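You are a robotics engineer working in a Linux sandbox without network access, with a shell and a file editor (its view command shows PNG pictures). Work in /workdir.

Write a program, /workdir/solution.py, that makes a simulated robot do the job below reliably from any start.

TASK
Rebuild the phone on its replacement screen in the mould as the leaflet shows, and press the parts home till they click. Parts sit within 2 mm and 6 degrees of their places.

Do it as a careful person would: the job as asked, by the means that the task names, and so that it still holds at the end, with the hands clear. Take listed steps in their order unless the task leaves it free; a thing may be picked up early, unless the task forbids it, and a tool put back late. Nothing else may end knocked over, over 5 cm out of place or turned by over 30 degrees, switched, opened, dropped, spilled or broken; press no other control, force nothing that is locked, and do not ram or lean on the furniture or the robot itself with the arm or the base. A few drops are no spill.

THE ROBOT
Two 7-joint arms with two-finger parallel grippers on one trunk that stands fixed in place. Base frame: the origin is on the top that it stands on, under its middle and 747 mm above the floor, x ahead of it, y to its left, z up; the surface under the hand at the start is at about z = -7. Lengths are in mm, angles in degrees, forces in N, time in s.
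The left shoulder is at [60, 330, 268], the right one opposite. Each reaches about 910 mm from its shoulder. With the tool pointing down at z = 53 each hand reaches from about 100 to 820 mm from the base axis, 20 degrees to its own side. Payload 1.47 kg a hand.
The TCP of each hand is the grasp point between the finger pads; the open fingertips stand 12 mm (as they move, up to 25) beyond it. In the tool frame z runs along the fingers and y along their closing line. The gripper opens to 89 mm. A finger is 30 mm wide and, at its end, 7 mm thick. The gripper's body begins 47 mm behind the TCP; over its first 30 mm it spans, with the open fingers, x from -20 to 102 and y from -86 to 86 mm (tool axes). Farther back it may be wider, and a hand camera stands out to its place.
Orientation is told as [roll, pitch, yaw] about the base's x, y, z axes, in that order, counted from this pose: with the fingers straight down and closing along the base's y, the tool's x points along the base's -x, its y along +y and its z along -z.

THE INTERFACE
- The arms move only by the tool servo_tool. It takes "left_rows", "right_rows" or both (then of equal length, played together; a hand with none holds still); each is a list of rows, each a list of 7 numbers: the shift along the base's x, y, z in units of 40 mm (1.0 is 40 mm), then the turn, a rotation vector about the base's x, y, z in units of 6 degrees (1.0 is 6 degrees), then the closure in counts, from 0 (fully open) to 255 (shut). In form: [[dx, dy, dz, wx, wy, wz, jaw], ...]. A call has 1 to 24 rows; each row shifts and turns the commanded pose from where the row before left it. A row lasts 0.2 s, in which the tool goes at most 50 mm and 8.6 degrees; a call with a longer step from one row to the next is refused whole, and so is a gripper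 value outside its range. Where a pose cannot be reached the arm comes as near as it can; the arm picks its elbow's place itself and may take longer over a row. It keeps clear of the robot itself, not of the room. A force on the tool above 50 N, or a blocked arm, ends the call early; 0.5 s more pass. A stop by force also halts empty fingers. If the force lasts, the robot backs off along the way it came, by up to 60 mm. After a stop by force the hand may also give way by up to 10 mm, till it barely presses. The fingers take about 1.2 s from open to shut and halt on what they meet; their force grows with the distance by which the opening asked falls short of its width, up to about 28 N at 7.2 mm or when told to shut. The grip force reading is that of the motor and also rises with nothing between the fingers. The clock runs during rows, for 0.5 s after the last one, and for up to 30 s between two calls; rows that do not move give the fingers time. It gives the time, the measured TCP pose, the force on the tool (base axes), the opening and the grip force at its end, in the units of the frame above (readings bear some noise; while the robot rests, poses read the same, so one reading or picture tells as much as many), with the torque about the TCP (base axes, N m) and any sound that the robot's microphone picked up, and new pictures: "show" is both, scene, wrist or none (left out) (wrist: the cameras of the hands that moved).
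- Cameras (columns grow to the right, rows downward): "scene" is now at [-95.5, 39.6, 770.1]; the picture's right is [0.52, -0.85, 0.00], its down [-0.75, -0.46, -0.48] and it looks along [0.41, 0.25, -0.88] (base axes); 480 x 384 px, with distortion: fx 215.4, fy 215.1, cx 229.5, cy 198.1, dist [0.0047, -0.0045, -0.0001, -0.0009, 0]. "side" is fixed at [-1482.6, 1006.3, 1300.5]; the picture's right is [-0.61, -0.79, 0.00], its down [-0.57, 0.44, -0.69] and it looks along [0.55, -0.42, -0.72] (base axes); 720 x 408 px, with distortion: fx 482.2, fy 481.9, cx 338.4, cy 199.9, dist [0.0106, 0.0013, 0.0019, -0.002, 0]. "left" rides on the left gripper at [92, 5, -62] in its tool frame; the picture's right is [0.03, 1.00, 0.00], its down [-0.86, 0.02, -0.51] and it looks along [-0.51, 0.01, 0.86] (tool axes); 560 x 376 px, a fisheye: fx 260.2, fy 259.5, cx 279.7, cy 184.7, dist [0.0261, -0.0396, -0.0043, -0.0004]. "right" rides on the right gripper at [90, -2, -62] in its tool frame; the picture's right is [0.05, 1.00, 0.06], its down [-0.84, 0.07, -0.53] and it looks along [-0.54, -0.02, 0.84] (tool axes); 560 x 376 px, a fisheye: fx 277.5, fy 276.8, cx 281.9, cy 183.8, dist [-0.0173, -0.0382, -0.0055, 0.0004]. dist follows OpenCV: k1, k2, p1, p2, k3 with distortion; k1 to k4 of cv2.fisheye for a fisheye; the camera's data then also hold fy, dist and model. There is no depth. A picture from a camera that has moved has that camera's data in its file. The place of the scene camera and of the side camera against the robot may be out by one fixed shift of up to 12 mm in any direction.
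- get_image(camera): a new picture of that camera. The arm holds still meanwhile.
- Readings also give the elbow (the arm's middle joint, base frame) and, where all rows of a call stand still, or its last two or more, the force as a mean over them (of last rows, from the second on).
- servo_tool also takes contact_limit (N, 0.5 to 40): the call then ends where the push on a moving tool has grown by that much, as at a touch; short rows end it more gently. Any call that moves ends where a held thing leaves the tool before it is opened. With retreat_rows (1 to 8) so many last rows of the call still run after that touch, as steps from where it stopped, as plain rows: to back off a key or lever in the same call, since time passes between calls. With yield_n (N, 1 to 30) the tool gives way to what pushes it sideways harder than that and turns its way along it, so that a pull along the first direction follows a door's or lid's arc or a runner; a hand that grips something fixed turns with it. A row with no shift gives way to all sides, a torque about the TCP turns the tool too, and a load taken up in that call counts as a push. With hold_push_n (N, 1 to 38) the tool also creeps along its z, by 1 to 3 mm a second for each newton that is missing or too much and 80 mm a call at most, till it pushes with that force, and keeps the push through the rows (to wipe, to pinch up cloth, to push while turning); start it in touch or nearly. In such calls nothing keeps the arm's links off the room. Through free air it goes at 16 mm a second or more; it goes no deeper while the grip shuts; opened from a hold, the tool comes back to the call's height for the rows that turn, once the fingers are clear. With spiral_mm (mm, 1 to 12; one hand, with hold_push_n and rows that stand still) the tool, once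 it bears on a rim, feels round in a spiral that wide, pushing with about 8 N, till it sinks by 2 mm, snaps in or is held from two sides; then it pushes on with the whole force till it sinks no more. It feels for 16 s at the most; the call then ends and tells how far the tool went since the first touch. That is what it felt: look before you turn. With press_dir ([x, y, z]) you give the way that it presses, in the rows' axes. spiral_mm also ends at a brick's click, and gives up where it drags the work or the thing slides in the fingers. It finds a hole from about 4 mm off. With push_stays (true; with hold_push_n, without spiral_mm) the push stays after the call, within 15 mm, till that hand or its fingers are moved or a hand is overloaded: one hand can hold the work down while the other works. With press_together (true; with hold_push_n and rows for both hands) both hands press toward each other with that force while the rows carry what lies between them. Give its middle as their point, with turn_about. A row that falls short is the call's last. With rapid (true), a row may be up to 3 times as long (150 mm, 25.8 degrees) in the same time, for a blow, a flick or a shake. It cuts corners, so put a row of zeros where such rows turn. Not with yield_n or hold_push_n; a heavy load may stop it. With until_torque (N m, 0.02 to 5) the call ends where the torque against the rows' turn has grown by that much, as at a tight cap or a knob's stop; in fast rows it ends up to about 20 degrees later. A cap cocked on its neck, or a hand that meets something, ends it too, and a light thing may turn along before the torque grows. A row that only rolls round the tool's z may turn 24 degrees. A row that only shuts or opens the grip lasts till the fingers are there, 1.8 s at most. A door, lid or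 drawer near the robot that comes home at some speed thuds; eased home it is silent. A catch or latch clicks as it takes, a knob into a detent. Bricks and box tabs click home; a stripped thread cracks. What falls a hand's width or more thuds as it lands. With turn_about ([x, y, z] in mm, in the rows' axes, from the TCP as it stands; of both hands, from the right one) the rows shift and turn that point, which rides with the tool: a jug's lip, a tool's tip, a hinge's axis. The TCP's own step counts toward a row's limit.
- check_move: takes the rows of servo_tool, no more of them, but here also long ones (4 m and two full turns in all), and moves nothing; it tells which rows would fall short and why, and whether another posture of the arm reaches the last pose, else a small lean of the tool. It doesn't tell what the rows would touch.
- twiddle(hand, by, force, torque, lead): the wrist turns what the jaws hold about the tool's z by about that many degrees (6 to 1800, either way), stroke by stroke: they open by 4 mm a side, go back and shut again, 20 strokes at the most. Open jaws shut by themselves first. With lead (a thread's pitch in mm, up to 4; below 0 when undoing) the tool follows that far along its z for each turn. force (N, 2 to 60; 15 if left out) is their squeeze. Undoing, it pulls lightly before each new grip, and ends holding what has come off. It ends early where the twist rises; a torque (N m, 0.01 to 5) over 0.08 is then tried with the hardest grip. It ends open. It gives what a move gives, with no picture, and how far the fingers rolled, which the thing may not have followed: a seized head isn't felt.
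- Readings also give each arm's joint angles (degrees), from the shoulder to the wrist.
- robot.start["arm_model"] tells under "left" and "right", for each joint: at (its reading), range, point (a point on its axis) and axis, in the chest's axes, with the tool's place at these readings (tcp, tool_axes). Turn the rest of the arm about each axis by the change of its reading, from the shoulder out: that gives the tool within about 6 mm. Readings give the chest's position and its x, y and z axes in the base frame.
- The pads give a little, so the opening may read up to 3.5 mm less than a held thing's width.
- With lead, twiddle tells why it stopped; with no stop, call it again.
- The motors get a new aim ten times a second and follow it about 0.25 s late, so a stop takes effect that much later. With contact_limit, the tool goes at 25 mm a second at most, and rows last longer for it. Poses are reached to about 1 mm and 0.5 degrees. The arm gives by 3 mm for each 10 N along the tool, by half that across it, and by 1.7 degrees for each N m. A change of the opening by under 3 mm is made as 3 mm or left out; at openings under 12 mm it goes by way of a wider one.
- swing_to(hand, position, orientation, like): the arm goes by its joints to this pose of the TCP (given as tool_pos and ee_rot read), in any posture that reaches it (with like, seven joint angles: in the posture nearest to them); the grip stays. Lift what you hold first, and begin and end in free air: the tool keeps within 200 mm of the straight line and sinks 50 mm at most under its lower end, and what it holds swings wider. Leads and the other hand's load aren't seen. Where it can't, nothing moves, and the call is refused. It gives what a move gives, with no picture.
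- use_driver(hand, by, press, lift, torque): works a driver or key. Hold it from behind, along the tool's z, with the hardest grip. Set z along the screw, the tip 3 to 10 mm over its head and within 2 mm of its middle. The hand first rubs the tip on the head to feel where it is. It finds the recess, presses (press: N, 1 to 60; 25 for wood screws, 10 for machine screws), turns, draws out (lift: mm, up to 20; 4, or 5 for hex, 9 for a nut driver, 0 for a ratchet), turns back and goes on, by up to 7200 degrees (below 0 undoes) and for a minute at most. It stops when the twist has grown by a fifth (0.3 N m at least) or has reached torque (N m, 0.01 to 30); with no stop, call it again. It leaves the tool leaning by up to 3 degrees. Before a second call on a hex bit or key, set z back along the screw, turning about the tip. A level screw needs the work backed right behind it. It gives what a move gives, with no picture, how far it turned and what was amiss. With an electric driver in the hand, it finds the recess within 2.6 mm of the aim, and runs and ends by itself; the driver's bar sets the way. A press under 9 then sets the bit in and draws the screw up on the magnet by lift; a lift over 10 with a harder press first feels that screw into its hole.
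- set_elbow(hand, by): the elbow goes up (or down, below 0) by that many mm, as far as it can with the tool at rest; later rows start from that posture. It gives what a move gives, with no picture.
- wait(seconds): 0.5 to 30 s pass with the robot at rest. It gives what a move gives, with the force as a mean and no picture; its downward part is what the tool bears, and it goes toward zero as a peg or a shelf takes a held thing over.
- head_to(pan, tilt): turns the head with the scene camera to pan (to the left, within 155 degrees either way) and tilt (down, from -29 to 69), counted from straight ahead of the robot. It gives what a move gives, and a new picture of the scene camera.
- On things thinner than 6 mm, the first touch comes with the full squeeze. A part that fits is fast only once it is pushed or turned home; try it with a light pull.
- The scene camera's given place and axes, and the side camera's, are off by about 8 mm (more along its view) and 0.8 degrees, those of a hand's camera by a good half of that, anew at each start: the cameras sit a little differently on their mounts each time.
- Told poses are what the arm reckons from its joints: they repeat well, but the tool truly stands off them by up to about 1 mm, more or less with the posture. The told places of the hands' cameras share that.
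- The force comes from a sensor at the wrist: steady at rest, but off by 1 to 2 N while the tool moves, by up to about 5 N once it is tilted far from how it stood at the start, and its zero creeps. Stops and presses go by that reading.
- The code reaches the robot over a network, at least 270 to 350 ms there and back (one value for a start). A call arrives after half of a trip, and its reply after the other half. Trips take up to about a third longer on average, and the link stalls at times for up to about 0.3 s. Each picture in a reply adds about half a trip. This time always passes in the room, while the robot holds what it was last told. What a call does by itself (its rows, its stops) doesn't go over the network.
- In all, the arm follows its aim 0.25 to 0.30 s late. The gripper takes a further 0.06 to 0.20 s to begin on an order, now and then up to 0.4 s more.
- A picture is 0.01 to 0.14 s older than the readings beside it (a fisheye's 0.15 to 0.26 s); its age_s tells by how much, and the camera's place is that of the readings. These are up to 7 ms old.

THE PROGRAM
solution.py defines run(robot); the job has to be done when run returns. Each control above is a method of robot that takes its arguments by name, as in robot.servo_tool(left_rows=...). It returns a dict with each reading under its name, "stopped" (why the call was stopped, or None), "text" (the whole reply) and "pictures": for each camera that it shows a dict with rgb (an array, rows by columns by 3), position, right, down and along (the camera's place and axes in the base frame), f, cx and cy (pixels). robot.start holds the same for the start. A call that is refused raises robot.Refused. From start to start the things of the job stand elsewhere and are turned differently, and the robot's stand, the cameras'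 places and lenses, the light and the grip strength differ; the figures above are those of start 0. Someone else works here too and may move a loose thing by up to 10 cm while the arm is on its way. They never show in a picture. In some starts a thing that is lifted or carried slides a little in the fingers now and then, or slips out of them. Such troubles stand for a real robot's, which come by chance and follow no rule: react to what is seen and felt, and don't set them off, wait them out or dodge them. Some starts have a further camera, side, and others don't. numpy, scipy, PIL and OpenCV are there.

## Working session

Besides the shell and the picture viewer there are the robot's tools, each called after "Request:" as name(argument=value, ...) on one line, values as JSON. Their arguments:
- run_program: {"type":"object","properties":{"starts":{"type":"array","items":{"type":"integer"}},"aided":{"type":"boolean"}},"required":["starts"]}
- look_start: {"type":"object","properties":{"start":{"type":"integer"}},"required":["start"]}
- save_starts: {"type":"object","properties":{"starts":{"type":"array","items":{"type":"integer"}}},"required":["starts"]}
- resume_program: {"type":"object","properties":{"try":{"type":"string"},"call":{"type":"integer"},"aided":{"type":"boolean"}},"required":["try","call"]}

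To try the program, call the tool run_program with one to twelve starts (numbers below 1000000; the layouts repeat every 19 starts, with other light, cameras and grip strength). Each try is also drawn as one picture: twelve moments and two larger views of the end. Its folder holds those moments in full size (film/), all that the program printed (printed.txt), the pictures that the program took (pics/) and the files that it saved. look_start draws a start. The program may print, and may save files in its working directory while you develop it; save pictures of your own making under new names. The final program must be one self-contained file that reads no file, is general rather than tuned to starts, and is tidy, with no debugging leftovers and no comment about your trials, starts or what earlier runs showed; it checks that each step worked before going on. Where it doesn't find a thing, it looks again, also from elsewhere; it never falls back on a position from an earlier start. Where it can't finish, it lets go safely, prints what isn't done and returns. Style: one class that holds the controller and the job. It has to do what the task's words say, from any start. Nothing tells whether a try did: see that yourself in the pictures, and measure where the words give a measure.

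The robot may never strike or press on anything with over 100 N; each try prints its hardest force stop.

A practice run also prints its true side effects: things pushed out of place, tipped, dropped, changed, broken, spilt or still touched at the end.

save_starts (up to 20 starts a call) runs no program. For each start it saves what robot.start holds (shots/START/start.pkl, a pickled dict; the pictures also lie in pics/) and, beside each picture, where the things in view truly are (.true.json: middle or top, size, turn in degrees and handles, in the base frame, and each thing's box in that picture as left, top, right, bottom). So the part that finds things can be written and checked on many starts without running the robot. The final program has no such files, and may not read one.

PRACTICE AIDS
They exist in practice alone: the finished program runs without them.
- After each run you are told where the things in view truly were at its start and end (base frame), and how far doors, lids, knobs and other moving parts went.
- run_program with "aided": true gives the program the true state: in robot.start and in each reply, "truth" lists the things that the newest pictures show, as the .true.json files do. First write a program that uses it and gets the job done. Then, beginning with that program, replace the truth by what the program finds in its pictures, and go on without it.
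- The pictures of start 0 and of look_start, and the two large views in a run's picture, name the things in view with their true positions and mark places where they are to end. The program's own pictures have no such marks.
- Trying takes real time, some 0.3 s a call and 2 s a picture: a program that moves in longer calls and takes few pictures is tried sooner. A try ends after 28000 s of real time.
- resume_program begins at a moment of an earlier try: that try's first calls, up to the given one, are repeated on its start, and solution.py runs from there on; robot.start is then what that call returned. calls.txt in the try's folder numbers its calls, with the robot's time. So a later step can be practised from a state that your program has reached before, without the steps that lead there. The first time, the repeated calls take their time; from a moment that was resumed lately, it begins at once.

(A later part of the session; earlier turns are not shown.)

```bash
cd /workdir && ./build.sh && wc -l src/*.py && cat src/p0_head.py src/p1_models.py src/p1b_consts.py
```

```text
   12 src/p0_head.py
  122 src/p1_models.py
   56 src/p1b_consts.py
  147 src/p2_helpers.py
  321 src/p3_vision.py
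  238 src/p4_motion.py
  280 src/p5_find.py
  503 src/p6_job.py
 1679 total
"""Rebuilds a phone in its mould, part by part, as the leaflet shows.

Things are found by matching drawn models of them against the pictures of the
hand cameras. Lengths are in mm, angles in degrees and forces in N.
"""
from itertools import product
from types import SimpleNamespace

import cv2
import numpy as np
from scipy.spatial.transform import Rotation

COLOURS = {
    "plate": (123, 124, 127), "white": (176, 167, 160), "orange": (203, 107, 60), "steel": (138, 133, 127),
    "black": (30, 29, 30), "grey": (43, 42, 42), "rest": (50, 49, 52), "label": (178, 173, 172),
    "print": (105, 101, 99), "amber": (172, 100, 28), "green": (45, 77, 56), "copper": (125, 85, 58),
    "gold": (145, 117, 58), "brass": (108, 86, 40), "blue": (40, 49, 108), "cover": (44, 51, 87),
    "navy": (41, 47, 60), "lens": (33, 49, 82), "red": (126, 49, 41), "yellow": (167, 132, 41),
}
SHAPES = {
    "mould": [
        ("plate", -84.3, 84.3, -49.8, 49.8, -20, -12, 5),
        ("label", -30, 30, -47.5, -40.6, -12, -12, 0),
        ("print", -27.5, 27.5, -45.3, -42.8, -12, -12, 0),
        ("steel", -79, -73, -44.6, -38.6, -12, -11, 3),
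        ("steel", -79, -73, 38.6, 44.6, -12, -11, 3),
        ("steel", 73, 79, -44.6, -38.6, -12, -11, 3),
        ("steel", 73, 79, 38.6, 44.6, -12, -11, 3),
        ("grey", -53.9, 53.9, -21.3, 21.3, -12, 0, 0),
        ("white", -52, -37.6, 29.2, 36.4, -12, 7.2, 1),
        ("white", -52, -37.6, -36.4, -29.2, -12, 7.2, 1),
        ("white", -67.8, -60.6, 11, 22.4, -12, 7.2, 1),
        ("white", -67.8, -60.6, -22.4, -11, -12, 7.2, 1),
        ("orange", 37.6, 52, 29.2, 36.4, -12, 7.2, 1),
        ("orange", 37.6, 52, -36.4, -29.2, -12, 7.2, 1),
        ("orange", 60.6, 67.8, 11, 22.4, -12, 7.2, 1),
        ("orange", 60.6, 67.8, -22.4, -11, -12, 7.2, 1),
    ],
    "screen": [
        ("black", -60, 60, -28.5, 28.5, 0, 1.6, 7.5),
        ("steel", -59.7, 59.7, -28.2, 28.2, 1.6, 2.1, 7.2),
        ("grey", -57.3, -50.7, -19.3, 19.3, 2.1, 2.1, 0),
        ("amber", -53, 21, -16.4, -7.5, 2.1, 2.1, 0),
        ("grey", 21, 28.5, -17.3, -7, 2.1, 2.1, 0),
        ("label", -9.5, 19, 6.5, 21, 2.1, 2.1, 0),
        ("print", -5.7, 14.5, 9.5, 18.3, 2.1, 2.1, 0),
    ],
    "frame": [
        ("black", -60, 60, -28.5, 28.5, 0, 1.2, 7.5),
        ("steel", -59, 59, -27.5, 27.5, 1.2, 1.2, 6.5),
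        ("grey", -25, 5.6, 9.4, 18.6, 1.2, 1.2, 0),
        ("grey", -28.9, 1.8, -18.6, -9.4, 1.2, 1.2, 0),
        ("amber", -35.8, 22.3, -3.3, 3.3, 1.2, 1.2, 0),
        ("black", -60, 60, -28.5, 28.5, 1.2, 2.4, 7.5, 1.0),
        ("black", -37.7, -36.5, -26, 26, 1.2, 3.5, 0),
        ("black", 22.9, 24.1, -26, 26, 1.2, 3.5, 0),
        ("black", -36.5, -24.5, 24, 25, 1.2, 3.5, 0),
        ("black", -36.5, -24.5, -25, -24, 1.2, 3.5, 0),
        ("black", 10.8, 22.9, 24, 25, 1.2, 3.5, 0),
        ("black", 10.8, 22.9, -25, -24, 1.2, 3.5, 0),
        ("black", -53.2, -40.4, -26.4, -13.6, 1.2, 2.3, 6.4, 0.8),
        ("black", -56.5, -38.9, -12.8, -12, 1.2, 2.3, 0),
        ("black", 43.7, 44.5, -8, 27, 1.2, 2.3, 0),
        ("black", 44.5, 53.5, 22.4, 23.2, 1.2, 2.3, 0),
        ("black", 44.5, 56.5, 9.7, 10.5, 1.2, 2.3, 0),
        ("black", 56.3, 57.1, 10, 20.5, 1.2, 2.3, 0),
        ("black", 44.5, 56.4, 7.5, 8.3, 1.2, 2.3, 0),
        ("black", 44.5, 56.4, -8.3, -7.5, 1.2, 2.3, 0),
        ("black", 47.1, 47.9, -7.5, 7.5, 1.2, 2.3, 0),
        ("black", 55.6, 56.4, -7.5, 7.5, 1.2, 2.3, 0),
    ],
    "main board": [
        ("green", -15.6, 3, -25.5, 25.5, 0, 1.2, 0.5),
        ("green", 2, 15.6, -23.4, -9.1, 0, 1.2, 0.5),
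        ("steel", -13.9, 0.9, 4, 20, 1.2, 2.2, 0),
        ("copper", -12.9, 0.1, -12, 1, 1.2, 2.2, 0),
        ("grey", 5.4, 13.1, -20.2, -12.4, 1.2, 1.8, 0),
        ("grey", -10.8, -2, -21.2, -17.3, 1.2, 1.8, 0),
        ("gold", -8.2, -4.5, -21, -17.4, 1.8, 1.8, 0),
    ],
    "camera": [
        ("rest", -5.1, 5.1, -5.1, 5.1, 0, 1.1, 0.3),
        ("brass", -5.15, 5.15, -5.15, 5.15, 1.1, 3.2, 0.3),
        ("rest", -5.1, 5.1, -5.1, 5.1, 3.2, 3.4, 0.3),
        ("grey", -4.1, 4.1, -4.1, 4.1, 3.4, 5.2, 4.1),
        ("lens", -2.2, 2.2, -2.2, 2.2, 5.2, 5.2, 2.2),
    ],
    "earpiece": [
        ("steel", -3.5, 3.5, -6.75, 6.75, 0, 3, 0.7),
        ("red", -2, 2, -5, 5, 3, 3, 0),
    ],
    "socket board": [
        ("blue", -8.6, 8.6, -17.4, 17.4, 0, 1.2, 0.7),
        ("steel", -8.8, -1, -10.5, -1.6, 1.2, 2.1, 0),
        ("black", 3, 6.8, 2.4, 12.4, 1.2, 1.9, 0),
        ("gold", 3.8, 6, 2.9, 11.8, 1.9, 1.9, 0),
        ("label", -3.3, -1.7, 9.1, 10.1, 1.2, 1.2, 0),
        ("label", -6.5, -4.9, 5.7, 6.7, 1.2, 1.2, 0),
        ("label", -3.3, -1.7, 2.2, 3.2, 1.2, 1.2, 0),
    ],
    "motor": [
        ("steel", -4.85, 4.85, -4.85, 4.85, 0, 3, 4.85),
        ("yellow", -3.7, 3.7, -3.7, 3.7, 3, 3, 3.7),
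    ],
    "loudspeaker": [
        ("black", -8.6, 8.6, -16.4, 16.4, 0, 2.8, 1.2),
        ("steel", -6.2, 6.2, -2.1, 14.2, 2.8, 2.8, 0),
        ("white", -6.2, 6.2, -13.7, -9.1, 2.8, 2.8, 0),
    ],
    "battery": [
        ("steel", -29, 29, -23.2, 23.2, 0, 4.3, 1.2),
        ("navy", 17.3, 28.5, -22.7, 22.7, 4.3, 4.3, 0),
        ("gold", 25, 29, 2.3, 12, 4.3, 4.3, 0),
        ("label", -26, 6, -19.7, -9.9, 4.3, 4.3, 0),
        ("print", -22.5, 2, -17, -12, 4.3, 4.3, 0),
        ("print", -25.6, -1, 4.9, 8.1, 4.3, 4.3, 0),
        ("print", -25.6, -3.8, 13.9, 17.2, 4.3, 4.3, 0),
    ],
    "shield": [
        ("steel", -9.1, 4.9, -25.2, 25.2, 0, 1.5, 0.7),
        ("grey", 4.9, 9.1, -25.2, 25.2, 0, 1.5, 0),
        ("gold", -5, -2.4, 20, 22.6, 1.5, 1.5, 1.3),
        ("gold", -5, -2.4, -22.6, -20, 1.5, 1.5, 1.3),
        ("print", -6.3, -5.7, -16.5, 16.5, 1.5, 1.5, 0),
        ("print", 1.4, 2, -16.5, 16.5, 1.5, 1.5, 0),
    ],
    "cover": [
        ("cover", -60, 60, -28.5, 28.5, 0, 4.1, 7.5),
        ("black", 42.5, 55.8, 1.8, 23.5, 4.1, 4.4, 5),
        ("steel", 45.7, 54.1, 12.8, 21.2, 4.4, 4.4, 4.2),
        ("navy", 47.2, 52.6, 14.3, 19.7, 4.4, 4.4, 2.7),
        ("white", 47.2, 51.4, 4.5, 8.7, 4.4, 4.4, 2.1),
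    ],
}
SEATS = {
    "mould": (0, 0, 0), "screen": (0, 0, 0), "frame": (0, 0, 2.1), "main board": (40.2, 0, 3.3),
    "camera": (50.4, 16.4, 3.3), "earpiece": (51.7, 0, 3.3), "socket board": (-47.3, 5.8, 3.3),
    "motor": (-46.8, -20, 3.3), "loudspeaker": (-47.3, 5.8, 5.4), "battery": (-6.8, 0, 3.3),
    "shield": (33.9, 0, 6.0), "cover": (0, 0, 5.4),
}
ORDER = ("screen", "frame", "main board", "camera", "earpiece", "socket board", "motor", "loudspeaker",
         "battery", "shield", "cover")
UNCLIPPED = ("screen", "earpiece", "motor")
POCKETED = ("camera", "earpiece", "motor")
THIN = ("main board", "socket board", "shield")
SYMMETRY = {"camera": 90, "earpiece": 180, "motor": 1}
# The weight of colour against brightness for the parts that only their colours give away.
VIVID = {"camera": 10.0, "shield": 5.0, "cover": 6.0}
# The level beyond which white is glare on a plain, glossy part.
GLOSSY = {"cover": 44}

# The tool's yaw and place on a part, the width between the pads, and how far the tips go under the part's bottom.
# The corners of a pedestal stand out beside the long edges of its part, so the grips by the ends come first.
GRIPS = {
    "screen": [(0, x, 0, 57, 3) for x in (0, -18, 18)],
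    "frame": [(0, x, 0, 57, 2) for x in (0, -18, 18)],
    "main board": [(0, -15, 0, 51, 1.7), (90, -6.3, 9, 18.6, 1.7)],
    "camera": [(0, 0, 0, 10.5, 0.4), (90, 0, 0, 10.5, 0.4)],
    "earpiece": [(90, 0, -4, 7, 0.3), (0, 0, 0, 13.5, 0.3)],
    "socket board": [(0, 0, 0, 34.8, 1.7), (90, 0, 0, 17.2, 1.7)],
    "motor": [(90, 0, 7, 9.7, 0.3), (0, 0, 0, 9.7, 0.3)],
    "loudspeaker": [(0, 0, 0, 32.8, 0.7), (90, 0, 0, 17.2, 0.7)],
    "battery": [(0, 0, 0, 46.4, -0.3), (90, 0, 0, 58, -0.3)],
    "shield": [(0, -12.5, 0, 50.4, 1.5), (90, 0, -4, 18.2, 1.5)],
    "cover": [(0, x, 0, 57, 0.8) for x in (0, -18, 18)],
}
# The yaw and the place of the shut fingers where they press a part and miss its neighbours.
PRESSES = {
    "frame": (0, -6, 0), "main board": (90, -6, 0), "camera": (0, -8, 0), "earpiece": (0, -10, 0),
    "socket board": (90, 0, 0), "motor": (90, 0, 8), "loudspeaker": (90, 0, 0), "shield": (90, 0, 0),
}

# Heights over the mould's pad.
MAT, TRAY, PLATE, PEDESTAL, PHONE, HOVER, CARRY = -21.0, -14.8, -12.0, -7.2, 5.0, 12.0, 16.0
# A small part tips over when it falls this far with its middle this share of its half width beyond an edge.
TUMBLE, OVERHANG = {"camera": 3.0, "earpiece": 2.5, "motor": 12.0}, 0.5

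HANDS = ("left", "right")
OTHER = {"left": "right", "right": "left"}
SIDE = {"left": 1, "right": -1}
FULL_OPENING = 88.8
FINGER_WIDTH, FINGER_END = 30.0, 7.0
# The wrist's height over the TCP, and its distances from its own and from the other arm's base.
WRIST_HEIGHT, NEAREST, FARTHEST, NEAREST_OTHER = 225.0, 210.0, 715.0, 202.0
MOUNT_SPREAD = (6.0, 6.0, 6.0, 0.5, 0.5, 0.5)
ARM_WOBBLE = (0.15, 0.15, 0.15, 0.06, 0.06, 0.06, 0.0)
LIKE, VERY_LIKE = 0.55, 0.75
# The lean of fingers that push a part from behind, and how deep those that drag it by its top are aimed.
WEDGE, SLIDE_DEPTH = 25.0, 1.5
LIGHT_PRESS, FULL_PRESS = 8.0, 37.0
```

```bash
cd /workdir && cat src/p6_job.py
```

```text
    # ---- Planning a grip ----

    def fingertips(self, tool, opening, slack=0.0):
        """Points on the ends of both fingers, and within some slack round them."""
        reach, z = FINGER_WIDTH / 2 + slack / 4, -self.tip_length(opening)
        tip = lattice((-reach, opening / 2 + 0.3, z), (reach, opening / 2 + FINGER_END + slack, z), (21, 9, 1))
        return carry(tool, np.r_[tip, tip * (1, -1, 1)])

    def pad_edges(self, tool, width):
        """Points along both fingertips, just within the width that they close on."""
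        reach, z = FINGER_WIDTH / 2, -self.tip_length(width)
        edge = np.linspace((-reach, width / 2 - 1.5, z), (reach, width / 2 - 1.5, z), 21)
        return carry(tool, np.r_[edge, edge * (1, -1, 1)])

    def overlap(self, points, model, pose):
        """How far each of some points would have to rise to be clear of a thing."""
        local = carry(np.linalg.inv(pose), points)[:, None] / self.scale
        low, high = model.boxes[:, 0], model.boxes[:, 1]
        over = ((local[..., :2] > low[:, :2]) & (local[..., :2] < high[:, :2])).all(-1)
        return np.max((high[:, 2] - local[..., 2]) * over, axis=1, initial=0.0) * self.scale

    def neighbours(self, hand, name, points):
        """How far each of some points near a part would have to rise to be clear of the mould and the other parts."""
        place = self.places[name]
        things = [(self.model(other), pose) for other, pose in self.places.items()
                  if other != name and apart(pose[:3, 3], place[:3, 3]) < 130]
        things += [self.backdrop(hand, place)] if self.backdrop(hand, place) else []
        return np.max([np.zeros(len(points))] + [self.overlap(points, *thing) for thing in things], axis=0)

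    def clutter(self, hand, name, points):
        """The same with the dark trays and their pale pedestals, as the last close pictures show them."""
        rises, pad = [self.neighbours(hand, name, points)], self.mould[hand][2, 3]

        def within(thing, pose, margin):
            local = carry(np.linalg.inv(levelled(pose)), points)[:, :2]
            return (np.abs(local) < self.model(thing).corners.max(0)[:2] * self.scale + margin).all(1)

        bare = ~within("mould", self.mould[hand], 3) & ~within(name, self.places[name], 1.5)
        at_stand = np.any([within(other, stand, 35) for other, stand in self.stands.items()], axis=0)
        for level, darkest, palest, where in ((TRAY, 25, 90, bare), (PEDESTAL, 78, 255, bare & at_stand)):
            for shot in self.close_shots:
                seen = self.sample(shot, at_height(points[:, :2], pad + level)[None], 2)[0][0]
                where = where & (np.ptp(seen, axis=1) < 15) & (darkest < seen[:, 1]) & (seen[:, 1] < palest)
            rises.append((pad + level - points[:, 2]) * where * bool(self.close_shots))
        return np.max(rises, axis=0)

    def fallen(self, hand, name):
        """Tells whether a part lies anywhere but level on a pedestal."""
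        place = self.places[name]
        return tilt_of(place) > 6 or not -5 < place[2, 3] - self.mould[hand][2, 3] - PEDESTAL < 3

    def lies_thin(self, hand, name):
        """Tells whether a board or a sheet lies flat on the ground, too low for the pads."""
        return name in THIN and self.fallen(hand, name) and tilt_of(self.places[name]) < 4

    def floor_under(self, name):
        return carry(self.places[name], self.model(name).corners * self.scale)[:, 2].min()

    def release_pose(self, hand, name, grip, width):
        """The lowest pose that holds a part over its seat and touches nothing, and the part's fall from there.

        Where the hand has to lean, the part's low edge is set over its place and the rest falls flat.
        """
        seat, corners = self.seat(hand, name), self.model(name).corners * self.scale
        tool = self.leaned_in_reach(hand, seat @ grip)
        gaps = carry(tool @ np.linalg.inv(grip), corners) - carry(seat, corners)
        gaps = gaps[corners[:, 2] == 0]
        tool[:3, 3] -= gaps[gaps[:, 2].argmin()]
        lift = self.overlap(self.fingertips(tool, width, 2.5), *self.backdrop(hand, seat)).max()
        return raised(tool, lift), lift + np.ptp(gaps[:, 2]) / 2

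    def grip_pose(self, name, grip, flip, shift, pitch, roll, pinch):
        """The tool's pose in a part's axes for one of its grips, leaned so that both pads still hold it.

        In a pinch the low corners of the fingertips hold it instead.
        """
        yaw, x, y, width, depth = grip
        tips = pose_at((x * self.scale, y * self.scale, -depth), yaw + flip)
        if shift:
            tips = tips @ pose_at((shift + np.linalg.inv(tips)[0, 3], 0, 0))
        if pitch:
            way = np.sign(pitch)
            span = way * carry(np.linalg.inv(tips), self.model(name).corners * self.scale)[:, 0]
            sink = min(np.ptp(span), 12) / 2 * np.tan(np.radians(abs(pitch)))
            corner = (way * min(span.max() + 1, FINGER_WIDTH / 2), 0, -sink)
            if pinch:
                corner = (way * (span.mean() + 2), 0, depth)
            tips = tips @ pose_at(corner, axes=turn([0, pitch, 0])) @ pose_at((-way * FINGER_WIDTH / 2, 0, 0))
        sink = width / 2 * np.tan(np.radians(abs(roll)))
        return moved(tips, (0, 0, -sink, roll, 0, 0)) @ pose_at((0, 0, self.tip_length(width * self.scale)))

    def ways(self, hand, name):
        """The ways in which a hand can take a part to its seat, the best first."""
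        place, seat, fallen = self.places[name], self.seat(hand, name), self.fallen(hand, name)
        parking = self.parking(OTHER[hand], [place[:3, 3], seat[:3, 3]])[0]
        leans = sorted(product(range(-24, 25, 3), range(-9, 10, 3)), key=lambda lean: abs(lean[0]) + 2 * abs(lean[1]))
        styles = [(shift, False) for shift in (0, -9, 9, -13, 13)[:1 + 4 * fallen]] + [(0, True)] * self.lies_thin(hand, name)
        found = []
        for (rank, grip), flip, (shift, pinch) in product(enumerate(GRIPS[name]), (0, 180), styles):
            width, least = grip[3] * self.scale, np.inf
            for pitch, roll in leans:
                effort = abs(pitch) / 12 + abs(roll) * (0.1 + width / 200)
                if effort + np.hypot(pitch, roll) / 5 > least + 1 or (pinch and (abs(pitch) < 12 or roll)):
                    continue
                hold, put = self.grip_pose(name, grip, flip, shift, pitch, roll, pinch), None
                for spin in range(0, 360, max(SYMMETRY.get(name, 360), 30)):
                    take = place @ pose_at((0, 0, 0), spin) @ hold
                    if self.strain(hand, take) == np.inf:
                        continue
                    if put is None:
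                        put, fall = self.release_pose(hand, name, hold, width)
                    ease = effort + self.strain(hand, take) + self.strain(hand, put)
                    least = min(least, ease)
                    if ease < min(least + 3, np.inf):
                        keys = [(name, rank, (yaw_of(take) + 15) % 180 // 30), (name, rank, hand, flip, shift, spin)]
                        risk = self.risk(hand, name, grip, take, pinch)
                        cost = ease + risk + fall / 2 + abs(shift) / 15 + 1.5 * sum(map(self.tried.count, keys))
                        found.append(SimpleNamespace(cost=cost + parking, risk=risk,
                                                     note=(rank, flip, shift, spin, pitch, roll, round(float(fall), 1), round(tilt_of(put))),  # DEV
                                                     keys=keys, grip=hold, take=take, put=put, width=width))
        return sorted(found, key=lambda way: way.cost)

    def risk(self, hand, name, grip, take, pinch):
        """What speaks against a grip: that the fingers are held up, so that they would ride over the part's edge."""
        width, fallen = grip[3] * self.scale, self.fallen(hand, name)
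        tips, faces = self.fingertips(take, width, 5.0), self.pad_edges(take, width)
        held_up = max(np.sort(self.clutter(hand, name, tips))[-4] - fallen,
                      self.neighbours(hand, name, faces).max() - 1,
                      (self.floor_under(name) - tips[:, 2].min()) * fallen)
        depths = np.split(self.overlap(faces, self.model(name), self.places[name]) - max(held_up, 0), 2)
        bite = min(np.percentile(depth[depth > 0], 70) + 1.5 * pinch if depth.max() > 0.5 else 0 for depth in depths)
        crosswise = (grip != GRIPS[name][0] and not fallen) * (4 if name in THIN else 1)
        return 3 * max(2.7 - bite, 0) + width / 25 * (bite < 2.6) + 4 * (bite < 1.8) + crosswise

    def over(self, hand, tool, opening, height, load=((0, 0, 0),)):
        """A pose shifted up or down till the fingertips, and the corners of a load, are a height over the pad."""
        points = np.r_[self.fingertips(tool, opening), carry(tool, load)]
        return raised(tool, self.mould[hand][2, 3] + height - points[:, 2].min())

    def choose_way(self, hand, name):
        """The best way to take a part that the arm says it can go, if there is one."""
        for way in self.ways(hand, name)[:16]:
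            start, end = (self.over(hand, pose, way.width, CARRY) for pose in (way.take, way.put))
            there, back = self.route(hand, start, 0), self.route(hand, end, 0, start)
            poses = there[::len(there) // 8 + 1] + [start, way.take, start] + back[::len(back) // 10 + 1] + [end, way.put]
            reply = self.robot.check_move(**{hand + "_rows": self.rows_to(hand, poses)})
            if "would fall short" not in reply["text"]:
                print("  way", hand, way.note, round(way.cost, 1), "risk", round(way.risk, 1), "r", round(self.polar(hand, way.take[:3, 3])[0]), round(self.polar(hand, way.put[:3, 3])[0]))  # DEV
                return way
            print("  no way", way.note, len(poses), reply["text"][:200])  # DEV
            self.tried.append(way.keys[1])
        return None

    def rear_spot(self, name, place, bearing):
        """The spot just behind the top edge of a part from which it can be pushed toward a bearing."""
        model = self.model(name)
        middle = place @ pose_at(model.boxes[0].mean(0) * (1, 1, 0) * self.scale, bearing - yaw_of(place))
        lane = lattice((-70, -FINGER_END, 0), (0, FINGER_END, 0), (141, 7, 1))
        heights = self.overlap(carry(middle, lane), model, place)
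        rear = np.argmin(lane[:, 0] * (heights > 0))
        return carry(middle, (lane[rear, 0] - 2.2, 0, heights[rear] - 1))

    def resting_poses(self, hand, name, place, bearing=None):
        """The ways in which the shut fingers can rest on a part and on nothing else, the best first.

        To push it toward a bearing they may lean on its rear edge, like a wedge, instead of on its top.
        """
        yaw, x, y = PRESSES.get(name, (0, 0, 0))
        model, at_seat, found = self.model(name), self.at_seat(self.working, name), []
        top = carry(place, np.r_[model.boxes[0].mean(0)[:2], model.corners[:, 2].max()] * self.scale)
        styles = [(top, yaw_of(place) + yaw + 90 * quarter, 0 if at_seat else 18, quarter % 2) for quarter in range(4)]
        if bearing is not None and (name in POCKETED or not at_seat):
            rear = self.rear_spot(name, place, bearing)
            gain = 12 if abs(self.floor_under(name) - self.mould[hand][2, 3] - TRAY) < 2.5 else 4
            styles += [(rear, bearing + 180, WEDGE, -gain), (rear, bearing, -WEDGE, 1 - gain)]
        for number, (spot, heading, pitch, cost) in enumerate(styles):
            middle = carry(place, (x * self.scale, y * self.scale, 0)) if number in (0, 2) else spot
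            pose = moved(pose_at(middle, heading), (0, 0, 0, 0, pitch, 0))
            for _ in range(3):
                pose = self.leaned_in_reach(hand, pose, 7.0)
                tips = self.fingertips(pose, 0)
                lowest = tips[tips[:, 2] < tips[:, 2].min() + 0.3].mean(0)
                pose[:3, 3] += (spot - lowest) * ((1, 1, 1) if tilt_of(pose) > 1.5 else (0, 0, 1))
            key = (name, "rest", hand, number)
            rubbing = self.clutter(hand, name, self.fingertips(pose, 0, 0.5)).max()
            cost += self.strain(hand, pose) + 3 * min(rubbing, 6) + 3 * self.tried.count(key)
            found.append(SimpleNamespace(pose=pose, cost=cost, key=key, wedge=number > 3))
        return sorted(found, key=lambda way: way.cost)

    def open_ground(self, hand, name):
        """A pose near a hemmed-in part to which it can be slid, with more room for the fingers."""
        place, corners = levelled(self.places[name]), self.model(name).corners * self.scale
        floor = raised(place, self.floor_under(name) + 2 - place[2, 3])
        body, room = (carry(floor, lattice(corners.min(0) - margin, corners.max(0) + margin, (15, 15, 1)) * (1, 1, 0))
                      for margin in (0, 14))
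        options = []
        for bearing in range(0, 360, 30):
            key = (name, "slide", bearing // 60)
            effort = self.resting_poses(hand, name, self.places[name], bearing)[0].cost / 3 + 2 * self.tried.count(key)
            for distance in (10, 17, 25):
                step = turn([0, 0, bearing]) @ (distance, 0, 0)
                goal = place[:3, 3] + step
                blocked = [np.mean(self.clutter(hand, name, points) > 0)
                           for points in (body + step / 2, body + step, room + step)]
                cost = (effort + np.dot(blocked, (30, 30, 10)) + apart(goal, self.wrist_room(hand, goal)) / 10
                        + (distance + apart(goal, self.seat(hand, name)[:3, 3])) / 50)
                options.append((cost, key, pose_at(step) @ place))
        _, key, goal = min(options, key=lambda option: option[0])
        self.tried.append(key)
        return goal

    # ---- Handling a part ----

    def offset(self, hand, name):
        """How a part lies against its seat: a shift and a rotation vector in the seat's axes."""
        step = np.linalg.inv(self.seat(hand, name)) @ self.places[name]
        yaw = yaw_of(step)
        return between(np.eye(4), step @ pose_at((0, 0, 0), wrap(yaw, SYMMETRY.get(name, 360)) - yaw))

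    def at_seat(self, hand, name):
        """Tells whether a part lies so near its seat that it can be slid home."""
        offset, slack = self.offset(hand, name), 4 if name in POCKETED else 7
        return (not self.upturned[name] and np.hypot(*offset[:2]) < slack
                and max(abs(offset[5]), np.hypot(*offset[3:5])) < 25)

    def lying(self, hand, name):
        """The pose of a part; at its seat, that one of its like poses which is nearest to the seat's."""
        return moved(self.seat(hand, name), self.offset(hand, name)) if self.at_seat(hand, name) else self.places[name]

    def close_on(self, hand, width):
        """Closes the fingers gently on a part; at full speed they would ride up over a thin edge."""
        for gap in (width + 1.3, width - 2.0) if width > 15 else (0,):
            self.jaws(hand, gap)

    def pick(self, hand, name, way):
< truncated lines 237-242 >
...RY + 9)
        shot = self.look(hand, above)
        match = self.fit([shot], self.model(name), place, (0.5, 0.5, 0.01, 0.01, 0.01, 0.5), (2, 1),
                         self.backdrop(hand, place))
        print("  last look", round(match.likeness, 2), round(match.visible, 2), between(place, match.pose).round(2)[[0, 1, 5]], end=" ")  # DEV
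        self.record("pre", name, [shot], guess=place, pose=match.pose, likeness=match.likeness)  # DEV
        if match.likeness < 0.3 or np.abs(between(place, match.pose)).max() > 2.5:
            raise RuntimeError(f"the {name} is no longer seen where it was")
        rest, bottom = self.force(hand), raised(way.take, -1.5 * fallen)
        beneath, beside = (self.neighbours(hand, name, points).max()
                           for points in (self.pad_edges(bottom, way.width), self.fingertips(bottom, opening)))
        if fallen and beneath > beside + 1.5:
            bottom = raised(bottom, beneath - 0.5)
        touched = self.feel(hand, raised(way.take, 7), 3.0) or self.feel(hand, bottom)
        if touched and self.tool(hand)[2, 3] - way.take[2, 3] > 6:
            raise RuntimeError(f"something is in the way of the {name}")
        if touched and self.lies_thin(hand, name):
            self.play(hand, [self.pushed(hand, self.tool(hand), 1.0)] * 2)
        self.close_on(hand, way.width)
        if not touched and self.opening(hand) > way.width + 1.2:
            print("regrip", self.opening(hand), end=" ")  # DEV
            self.jaws(hand, opening)
            self.play(hand, [raised(self.aim[hand], max(GRIPS[name][0][4], 1.2))] * 3)
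            self.close_on(hand, way.width)
        slip, self.carried[name] = between(way.take, self.tool(hand)), True
        print("grip", touched, slip.round(2)[:3], round(way.width, 1), self.opening(hand), self.force(hand), end=" ")  # DEV
        lifted = raised(self.tool(hand), 6)
        if self.play(hand, self.line(self.aim[hand], lifted, 3.0) + [lifted] * 2) and self.force(hand)[2] > rest[2] - 1.8:
            self.jaws(hand, 0)
        print("lifted", self.opening(hand), (self.force(hand) - rest).round(1))  # DEV
        if self.jaw[hand] < 255 or self.force(hand)[2] < rest[2] - 1.8 or abs(self.opening(hand) - way.width) > 2.5:
            self.let_go(hand)
            raise RuntimeError(f"the fingers missed the {name}")
        return moved(way.grip, slip * (1, 0, 1, 0, 1, 0))

    def bring(self, hand, name, grip, width):
        """Carries a part low over the work till it hangs over its seat, and takes a picture of it there."""
        put, held = self.release_pose(hand, name, grip, width)[0], np.linalg.inv(grip)
        load = carry(held, self.model(name).corners * self.scale)
        start, end, hover = (self.over(hand, pose, width, height, load)
                             for pose, height in ((self.aim[hand], CARRY), (put, CARRY), (put, HOVER)))
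        poses = self.line(self.aim[hand], start, 6.0) + [start]
        poses += self.crossing(hand, start, end, self.wrist_now(hand), 25.0) + [end] + self.line(end, hover, 4.0)
        arrived = self.play(hand, poses + [hover] * 4, show="wrist")
        reached = np.argmin([apart(pose[:3, 3], self.tool(hand)[:3, 3]) for pose in poses])
        self.trails[name] = [(pose @ held)[:3, 3] for pose in poses[reached::-1]]
        self.tried, self.attempts, self.misses[name], self.last_seen[name] = [], 0, [], len(self.album)
        if not arrived or self.opening(hand) < width - 4:
            del self.places[name]
            raise RuntimeError(f"the {name} did not get to the mould")
        self.places[name] = self.tool(hand) @ held
        self.trim(hand)
        return self.shot(hand)

    def lay_in(self, hand, name, shot, width):
        """Measures a held part and its seat in one picture, lowers the part and lets go of it."""
        guess = self.places[name]
        self.measure_phone(hand, [self.without(shot, name, guess)])
        shot.dimmest = 0.3
        along = np.abs(guess[:3, :3].T @ shot.tool[:3, :3])
        match = self.settle_fit([shot], name, guess, (*(along @ (2.0, 0.3, 0.3)), 0.7), self.backdrop(hand, guess),
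                                tilt=(along @ (1.0, 6.0, 0.0))[:2])
        # One picture cannot tell a small part's slight slide in the fingers from its height in them.
        slid = np.abs(between(guess, match.pose)[:3]).max() > (2.3 if name in POCKETED else 0.9)
        part = match.pose if match.likeness > (0.4 if slid else 1 if name in POCKETED else LIKE) else guess
        print("  held", round(match.likeness, 2), round(match.visible, 2), between(guess, match.pose).round(2), "phone", between(np.eye(4), self.phone).round(2)[[0, 1, 5]], end=" ")  # DEV
        self.record("held", name, [shot], guess=guess, pose=match.pose, likeness=match.likeness)  # DEV
        grip = np.linalg.inv(part) @ shot.tool
        put, fall = self.release_pose(hand, name, grip, width)
        goal = raised(put, 0.5)
        aim = goal.copy()
        for _ in range(5):
            touched = self.feel(hand, raised(aim, max(3.0, self.aim[hand][2, 3] - aim[2, 3])), 3.0) or self.feel(hand, aim, 1.5)
            error = self.tool(hand)[:2, 3] - goal[:2, 3]
            if touched or np.linalg.norm(error) < 0.3:
                break
            aim[:2, 3] -= error / 2
        print("put", _, touched, (self.tool(hand) - goal)[:3, 3].round(2), "fall", round(fall, 1))  # DEV
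        self.let_go(hand)
        self.places[name] = raised(self.seat(hand, name), 1.0)

    def let_go(self, hand):
        """Opens the fingers just enough to free what they hold, and lifts them clear."""
        self.jaws(hand, max(self.opening(hand) + 7, 14.0))
        self.lift_clear(hand)

    def lift_clear(self, hand):
        above = self.over(hand, self.aim[hand], self.opening(hand), CARRY + 9)
        if above[2, 3] > self.aim[hand][2, 3] and not self.play(hand, self.line(self.aim[hand], above, 6.0)):
            self.back_off(hand)

    def pushed(self, hand, pose, depth):
        """A pose aimed into the work, and a little toward the shoulder, as a loaded arm creeps outward."""
        inward = unit(self.shoulder(hand) - pose[:2, 3])
        return pose_at(np.r_[0.3 * inward, -1] * depth) @ pose

    def touch(self, hand, name, way):
        """Sets the shut fingers on a part, and gives the force that they read in free air."""
        self.tried.append(way.key)
        self.jaws(hand, 0)
        self.travel(hand, self.over(hand, way.pose, 0, CARRY + 2))
        rest = self.force(hand)
        if not (self.feel(hand, raised(way.pose, 6), 3.0) or self.feel(hand, raised(way.pose, -6))):
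            raise RuntimeError(f"the fingers do not feel the {name}")
        self.spot = way.pose  # DEV
        print("  touch", way.key[2:], round(tilt_of(way.pose)), round(way.cost, 1), round(self.tool(hand)[2, 3] - way.pose[2, 3], 2), end=" ")  # DEV
        if self.tool(hand)[2, 3] - way.pose[2, 3] > 5 + tilt_of(self.places[name]) / 4:
            raise RuntimeError(f"something is in the way of the {name}")
        self.tried.pop()
        return rest

    def slide(self, hand, name, goal, beyond=0.0):
        """Slides a part to a pose, with the fingers resting on it and going on by some way beyond."""
        place = self.lying(hand, name)
        ahead = unit(goal[:2, 3] - place[:2, 3])
        way = self.resting_poses(hand, name, place, np.degrees(np.arctan2(*ahead[::-1])))[0]
        self.touch(hand, name, way)
        start = self.pushed(hand, self.tool(hand), 0 if way.wedge else SLIDE_DEPTH)
        if way.wedge:
            motion, beyond = pose_at((*goal[:2, 3] - place[:2, 3], 0)), max(beyond, 1.5)
        else:
            motion = levelled(goal) @ np.linalg.inv(levelled(place))
        end = pose_at((*beyond * ahead, -motion[2, 3])) @ motion @ start
        self.play(hand, [start] * 2)
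        self.play(hand, self.line(start, end, 1.5) + [end] * 2, contact_limit=8.0)
        print("slid", between(start, end).round(1)[[0, 1, 5]], between(start, self.tool(hand)).round(1)[[0, 1, 2, 5]], self.force(hand))  # DEV
        self.lift_clear(hand)
        self.places[name] = goal.copy()

    def press(self, hand, name, limit):
        """Presses a part straight down, harder step by step, till it clicks or the force is at a limit."""
        rest = self.touch(hand, name, self.resting_poses(hand, name, self.seat(hand, name))[0])
        touch = self.tool(hand)
        for _ in range(16):
            push = self.force(hand) - rest
            if self.clicked or push[2] > limit:
                break
            step = float(np.clip((limit + 2 - push[2]) / 2.6, 1.0, 2.0))
            if not self.play(hand, [pose_at((*0.15 * push[:2], 0)) @ self.pushed(hand, self.aim[hand], step)] * 2):
                break
        print("pressed", (self.force(hand) - rest).round(), (self.tool(hand) - self.spot)[:3, 3].round(2), self.clicked)  # DEV
        self.play(hand, self.line(self.aim[hand], raised(touch, 2), 3.0))
        self.lift_clear(hand)

    def recover(self, hand):
        """Sets down whatever a hand still holds, and lifts the hand clear."""
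        if self.jaw[hand] == 255 and self.opening(hand) > 3:
            if self.force(hand)[2] < 4:
                self.feel(hand, self.over(hand, self.aim[hand], self.opening(hand), MAT), 2.0)
            self.let_go(hand)
        self.lift_clear(hand)

    # ---- The job ----

    def hand_for(self, name):
        """The hand that is best placed for the next thing to do with a part."""
        def cost(hand):
            if self.at_seat(self.working, name):
                effort = self.resting_poses(hand, name, self.seat(hand, name))[0].cost
            else:
                effort = min((way.cost for way in self.ways(hand, name)), default=np.inf)
            return effort + 1.5 * (hand != self.working), self.polar(hand, self.places[name][:3, 3])[0]
        return min(HANDS, key=cost)

    def fetch(self, hand, name, sure):
        """Lays a part in its seat or, where the fingers cannot get round it, slides it into the open first."""
        self.clicked, self.attempts = False, self.attempts + 1
        if self.attempts % 5 == 0 and not sure:
            self.misses[name].append(self.places.pop(name)[:3, 3])
            return "looked"
        way = self.choose_way(hand, name)
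        hemmed_in = not way or way.risk > 10 or (way.risk > 4 and self.attempts % 4 == 0)
        if hemmed_in and self.fallen(hand, name) and not self.at_seat(hand, name):
            self.slide(hand, name, self.open_ground(hand, name))
            self.tried = [key for key in self.tried if key[1] == "slide"]
            return "slid"
        if not way:
            raise RuntimeError(f"the {hand} hand cannot take the {name} to its seat")
        grip = self.pick(hand, name, way)
        self.lay_in(hand, name, self.bring(hand, name, grip, way.width), way.width)
        return "laid in"

    def advance(self, name, steps):
        """Looks at a part and does the next thing that it needs after some steps. Gives the name of that step."""
        if name not in self.places:
            self.look_round(name)
        self.close_shots = []
        hand = self.hand_for(name)
        if steps == ["none"]:
            self.overview(*self.on_table(self.places[name][:3, 3])[:2] * 0.55, hand)
        credit = self.locate(hand, name)
        if not credit:
            return "looked"
        if not self.at_seat(hand, name):
            return self.fetch(hand, name, credit > VERY_LIKE)
        offset = self.offset(hand, name)
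        print("  offset", offset.round(2), "phone", between(np.eye(4), self.phone).round(2)[[0, 1, 5]])  # DEV
        shift = np.hypot(*offset[:2]) + abs(np.radians(offset[5])) * np.abs(self.model(name).corners).max() / 2
        flat = offset[2] < (1.0 if name in UNCLIPPED else 2.3) and np.hypot(*offset[3:5]) < 5
        presses = steps[-2:].count("pressed") * (steps[-1] == "pressed")
        if self.clicked or (presses and name in UNCLIPPED and flat and shift < 1.3):
            return "home"
        if set(steps[-7:]) <= {"nudged", "pressed", "failed"} and not flat and name not in POCKETED:
            return self.fetch(hand, name, True)
        if shift > (1.1, 0.6, 0.0)[presses] or abs(offset[5]) > 5:
            beyond = 0.3 + 1.5 * (name in POCKETED and not flat) + 0.7 * steps[-3:].count("nudged")
            self.slide(hand, name, raised(self.seat(hand, name), 1.0), beyond)
            return "nudged"
        self.press(hand, name, LIGHT_PRESS if name in UNCLIPPED else FULL_PRESS)
        return "pressed"

    def install(self, name, last_step="none"):
        """Works on one part till it is heard to click, or seen to lie flat, in its place."""
        steps, self.clicked, self.tried, self.attempts = [last_step], False, [], 0
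        print("==", name, self.reading["clock"])  # DEV
        while steps[-1] != "home":
            if len(steps) > 16:
                raise RuntimeError(f"the {name} would not go home")
            try:
                steps.append(self.advance(name, steps))
            except RuntimeError as setback:
                print(f"Trying again: {setback}.")
                self.recover(self.working)
                steps.append("failed")
        self.seated.append(name)
        del self.places[name]

    def check_loose_parts(self):
        """Sees that the small parts without a clip still lie in their pockets."""
        for name in sorted(set(UNCLIPPED) & set(POCKETED)):
            self.seated.remove(name)
            self.places[name] = self.seat(self.working, name)
            self.install(name, "pressed")

    def build(self):
        try:
            for hand in HANDS:
                self.park(hand)
            self.find_mould()
            for hand in sorted(HANDS, key=lambda hand: abs(self.polar(hand, self.mould[hand][:3, 3])[0] - 450)):
                self.calibrate(hand)
                if np.allclose(self.mount[OTHER[hand]], np.eye(4)):
                    self.mould[OTHER[hand]], self.scales[OTHER[hand]] = self.mould[hand].copy(), self.scale
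            self.survey()
            for name in ORDER[:-1]:
                self.install(name)
            self.check_loose_parts()
            self.install(ORDER[-1])
        except (RuntimeError, LookupError, self.robot.Refused) as setback:
            print(f"Stopped: {setback}. Not done: {', '.join(name for name in ORDER if name not in self.seated)}.")
            if self.mould:
                self.recover(self.working)
        self.park(self.working)
        print("END", self.reading["clock"], len(self.seated))  # DEV


def run(robot):
    np.set_printoptions(suppress=True, linewidth=200, legacy="1.25")  # DEV
    import builtins; log = open("log.txt", "w", buffering=1)  # DEV
    def tee(*a, **k): builtins.print(*a, **k, file=log); str(a[0]).startswith(("Trying", "Stopped", "!!!", "END")) and builtins.print(*a)  # DEV
    globals()["print"] = tee  # DEV
    PhoneBuilder(robot).build()
```

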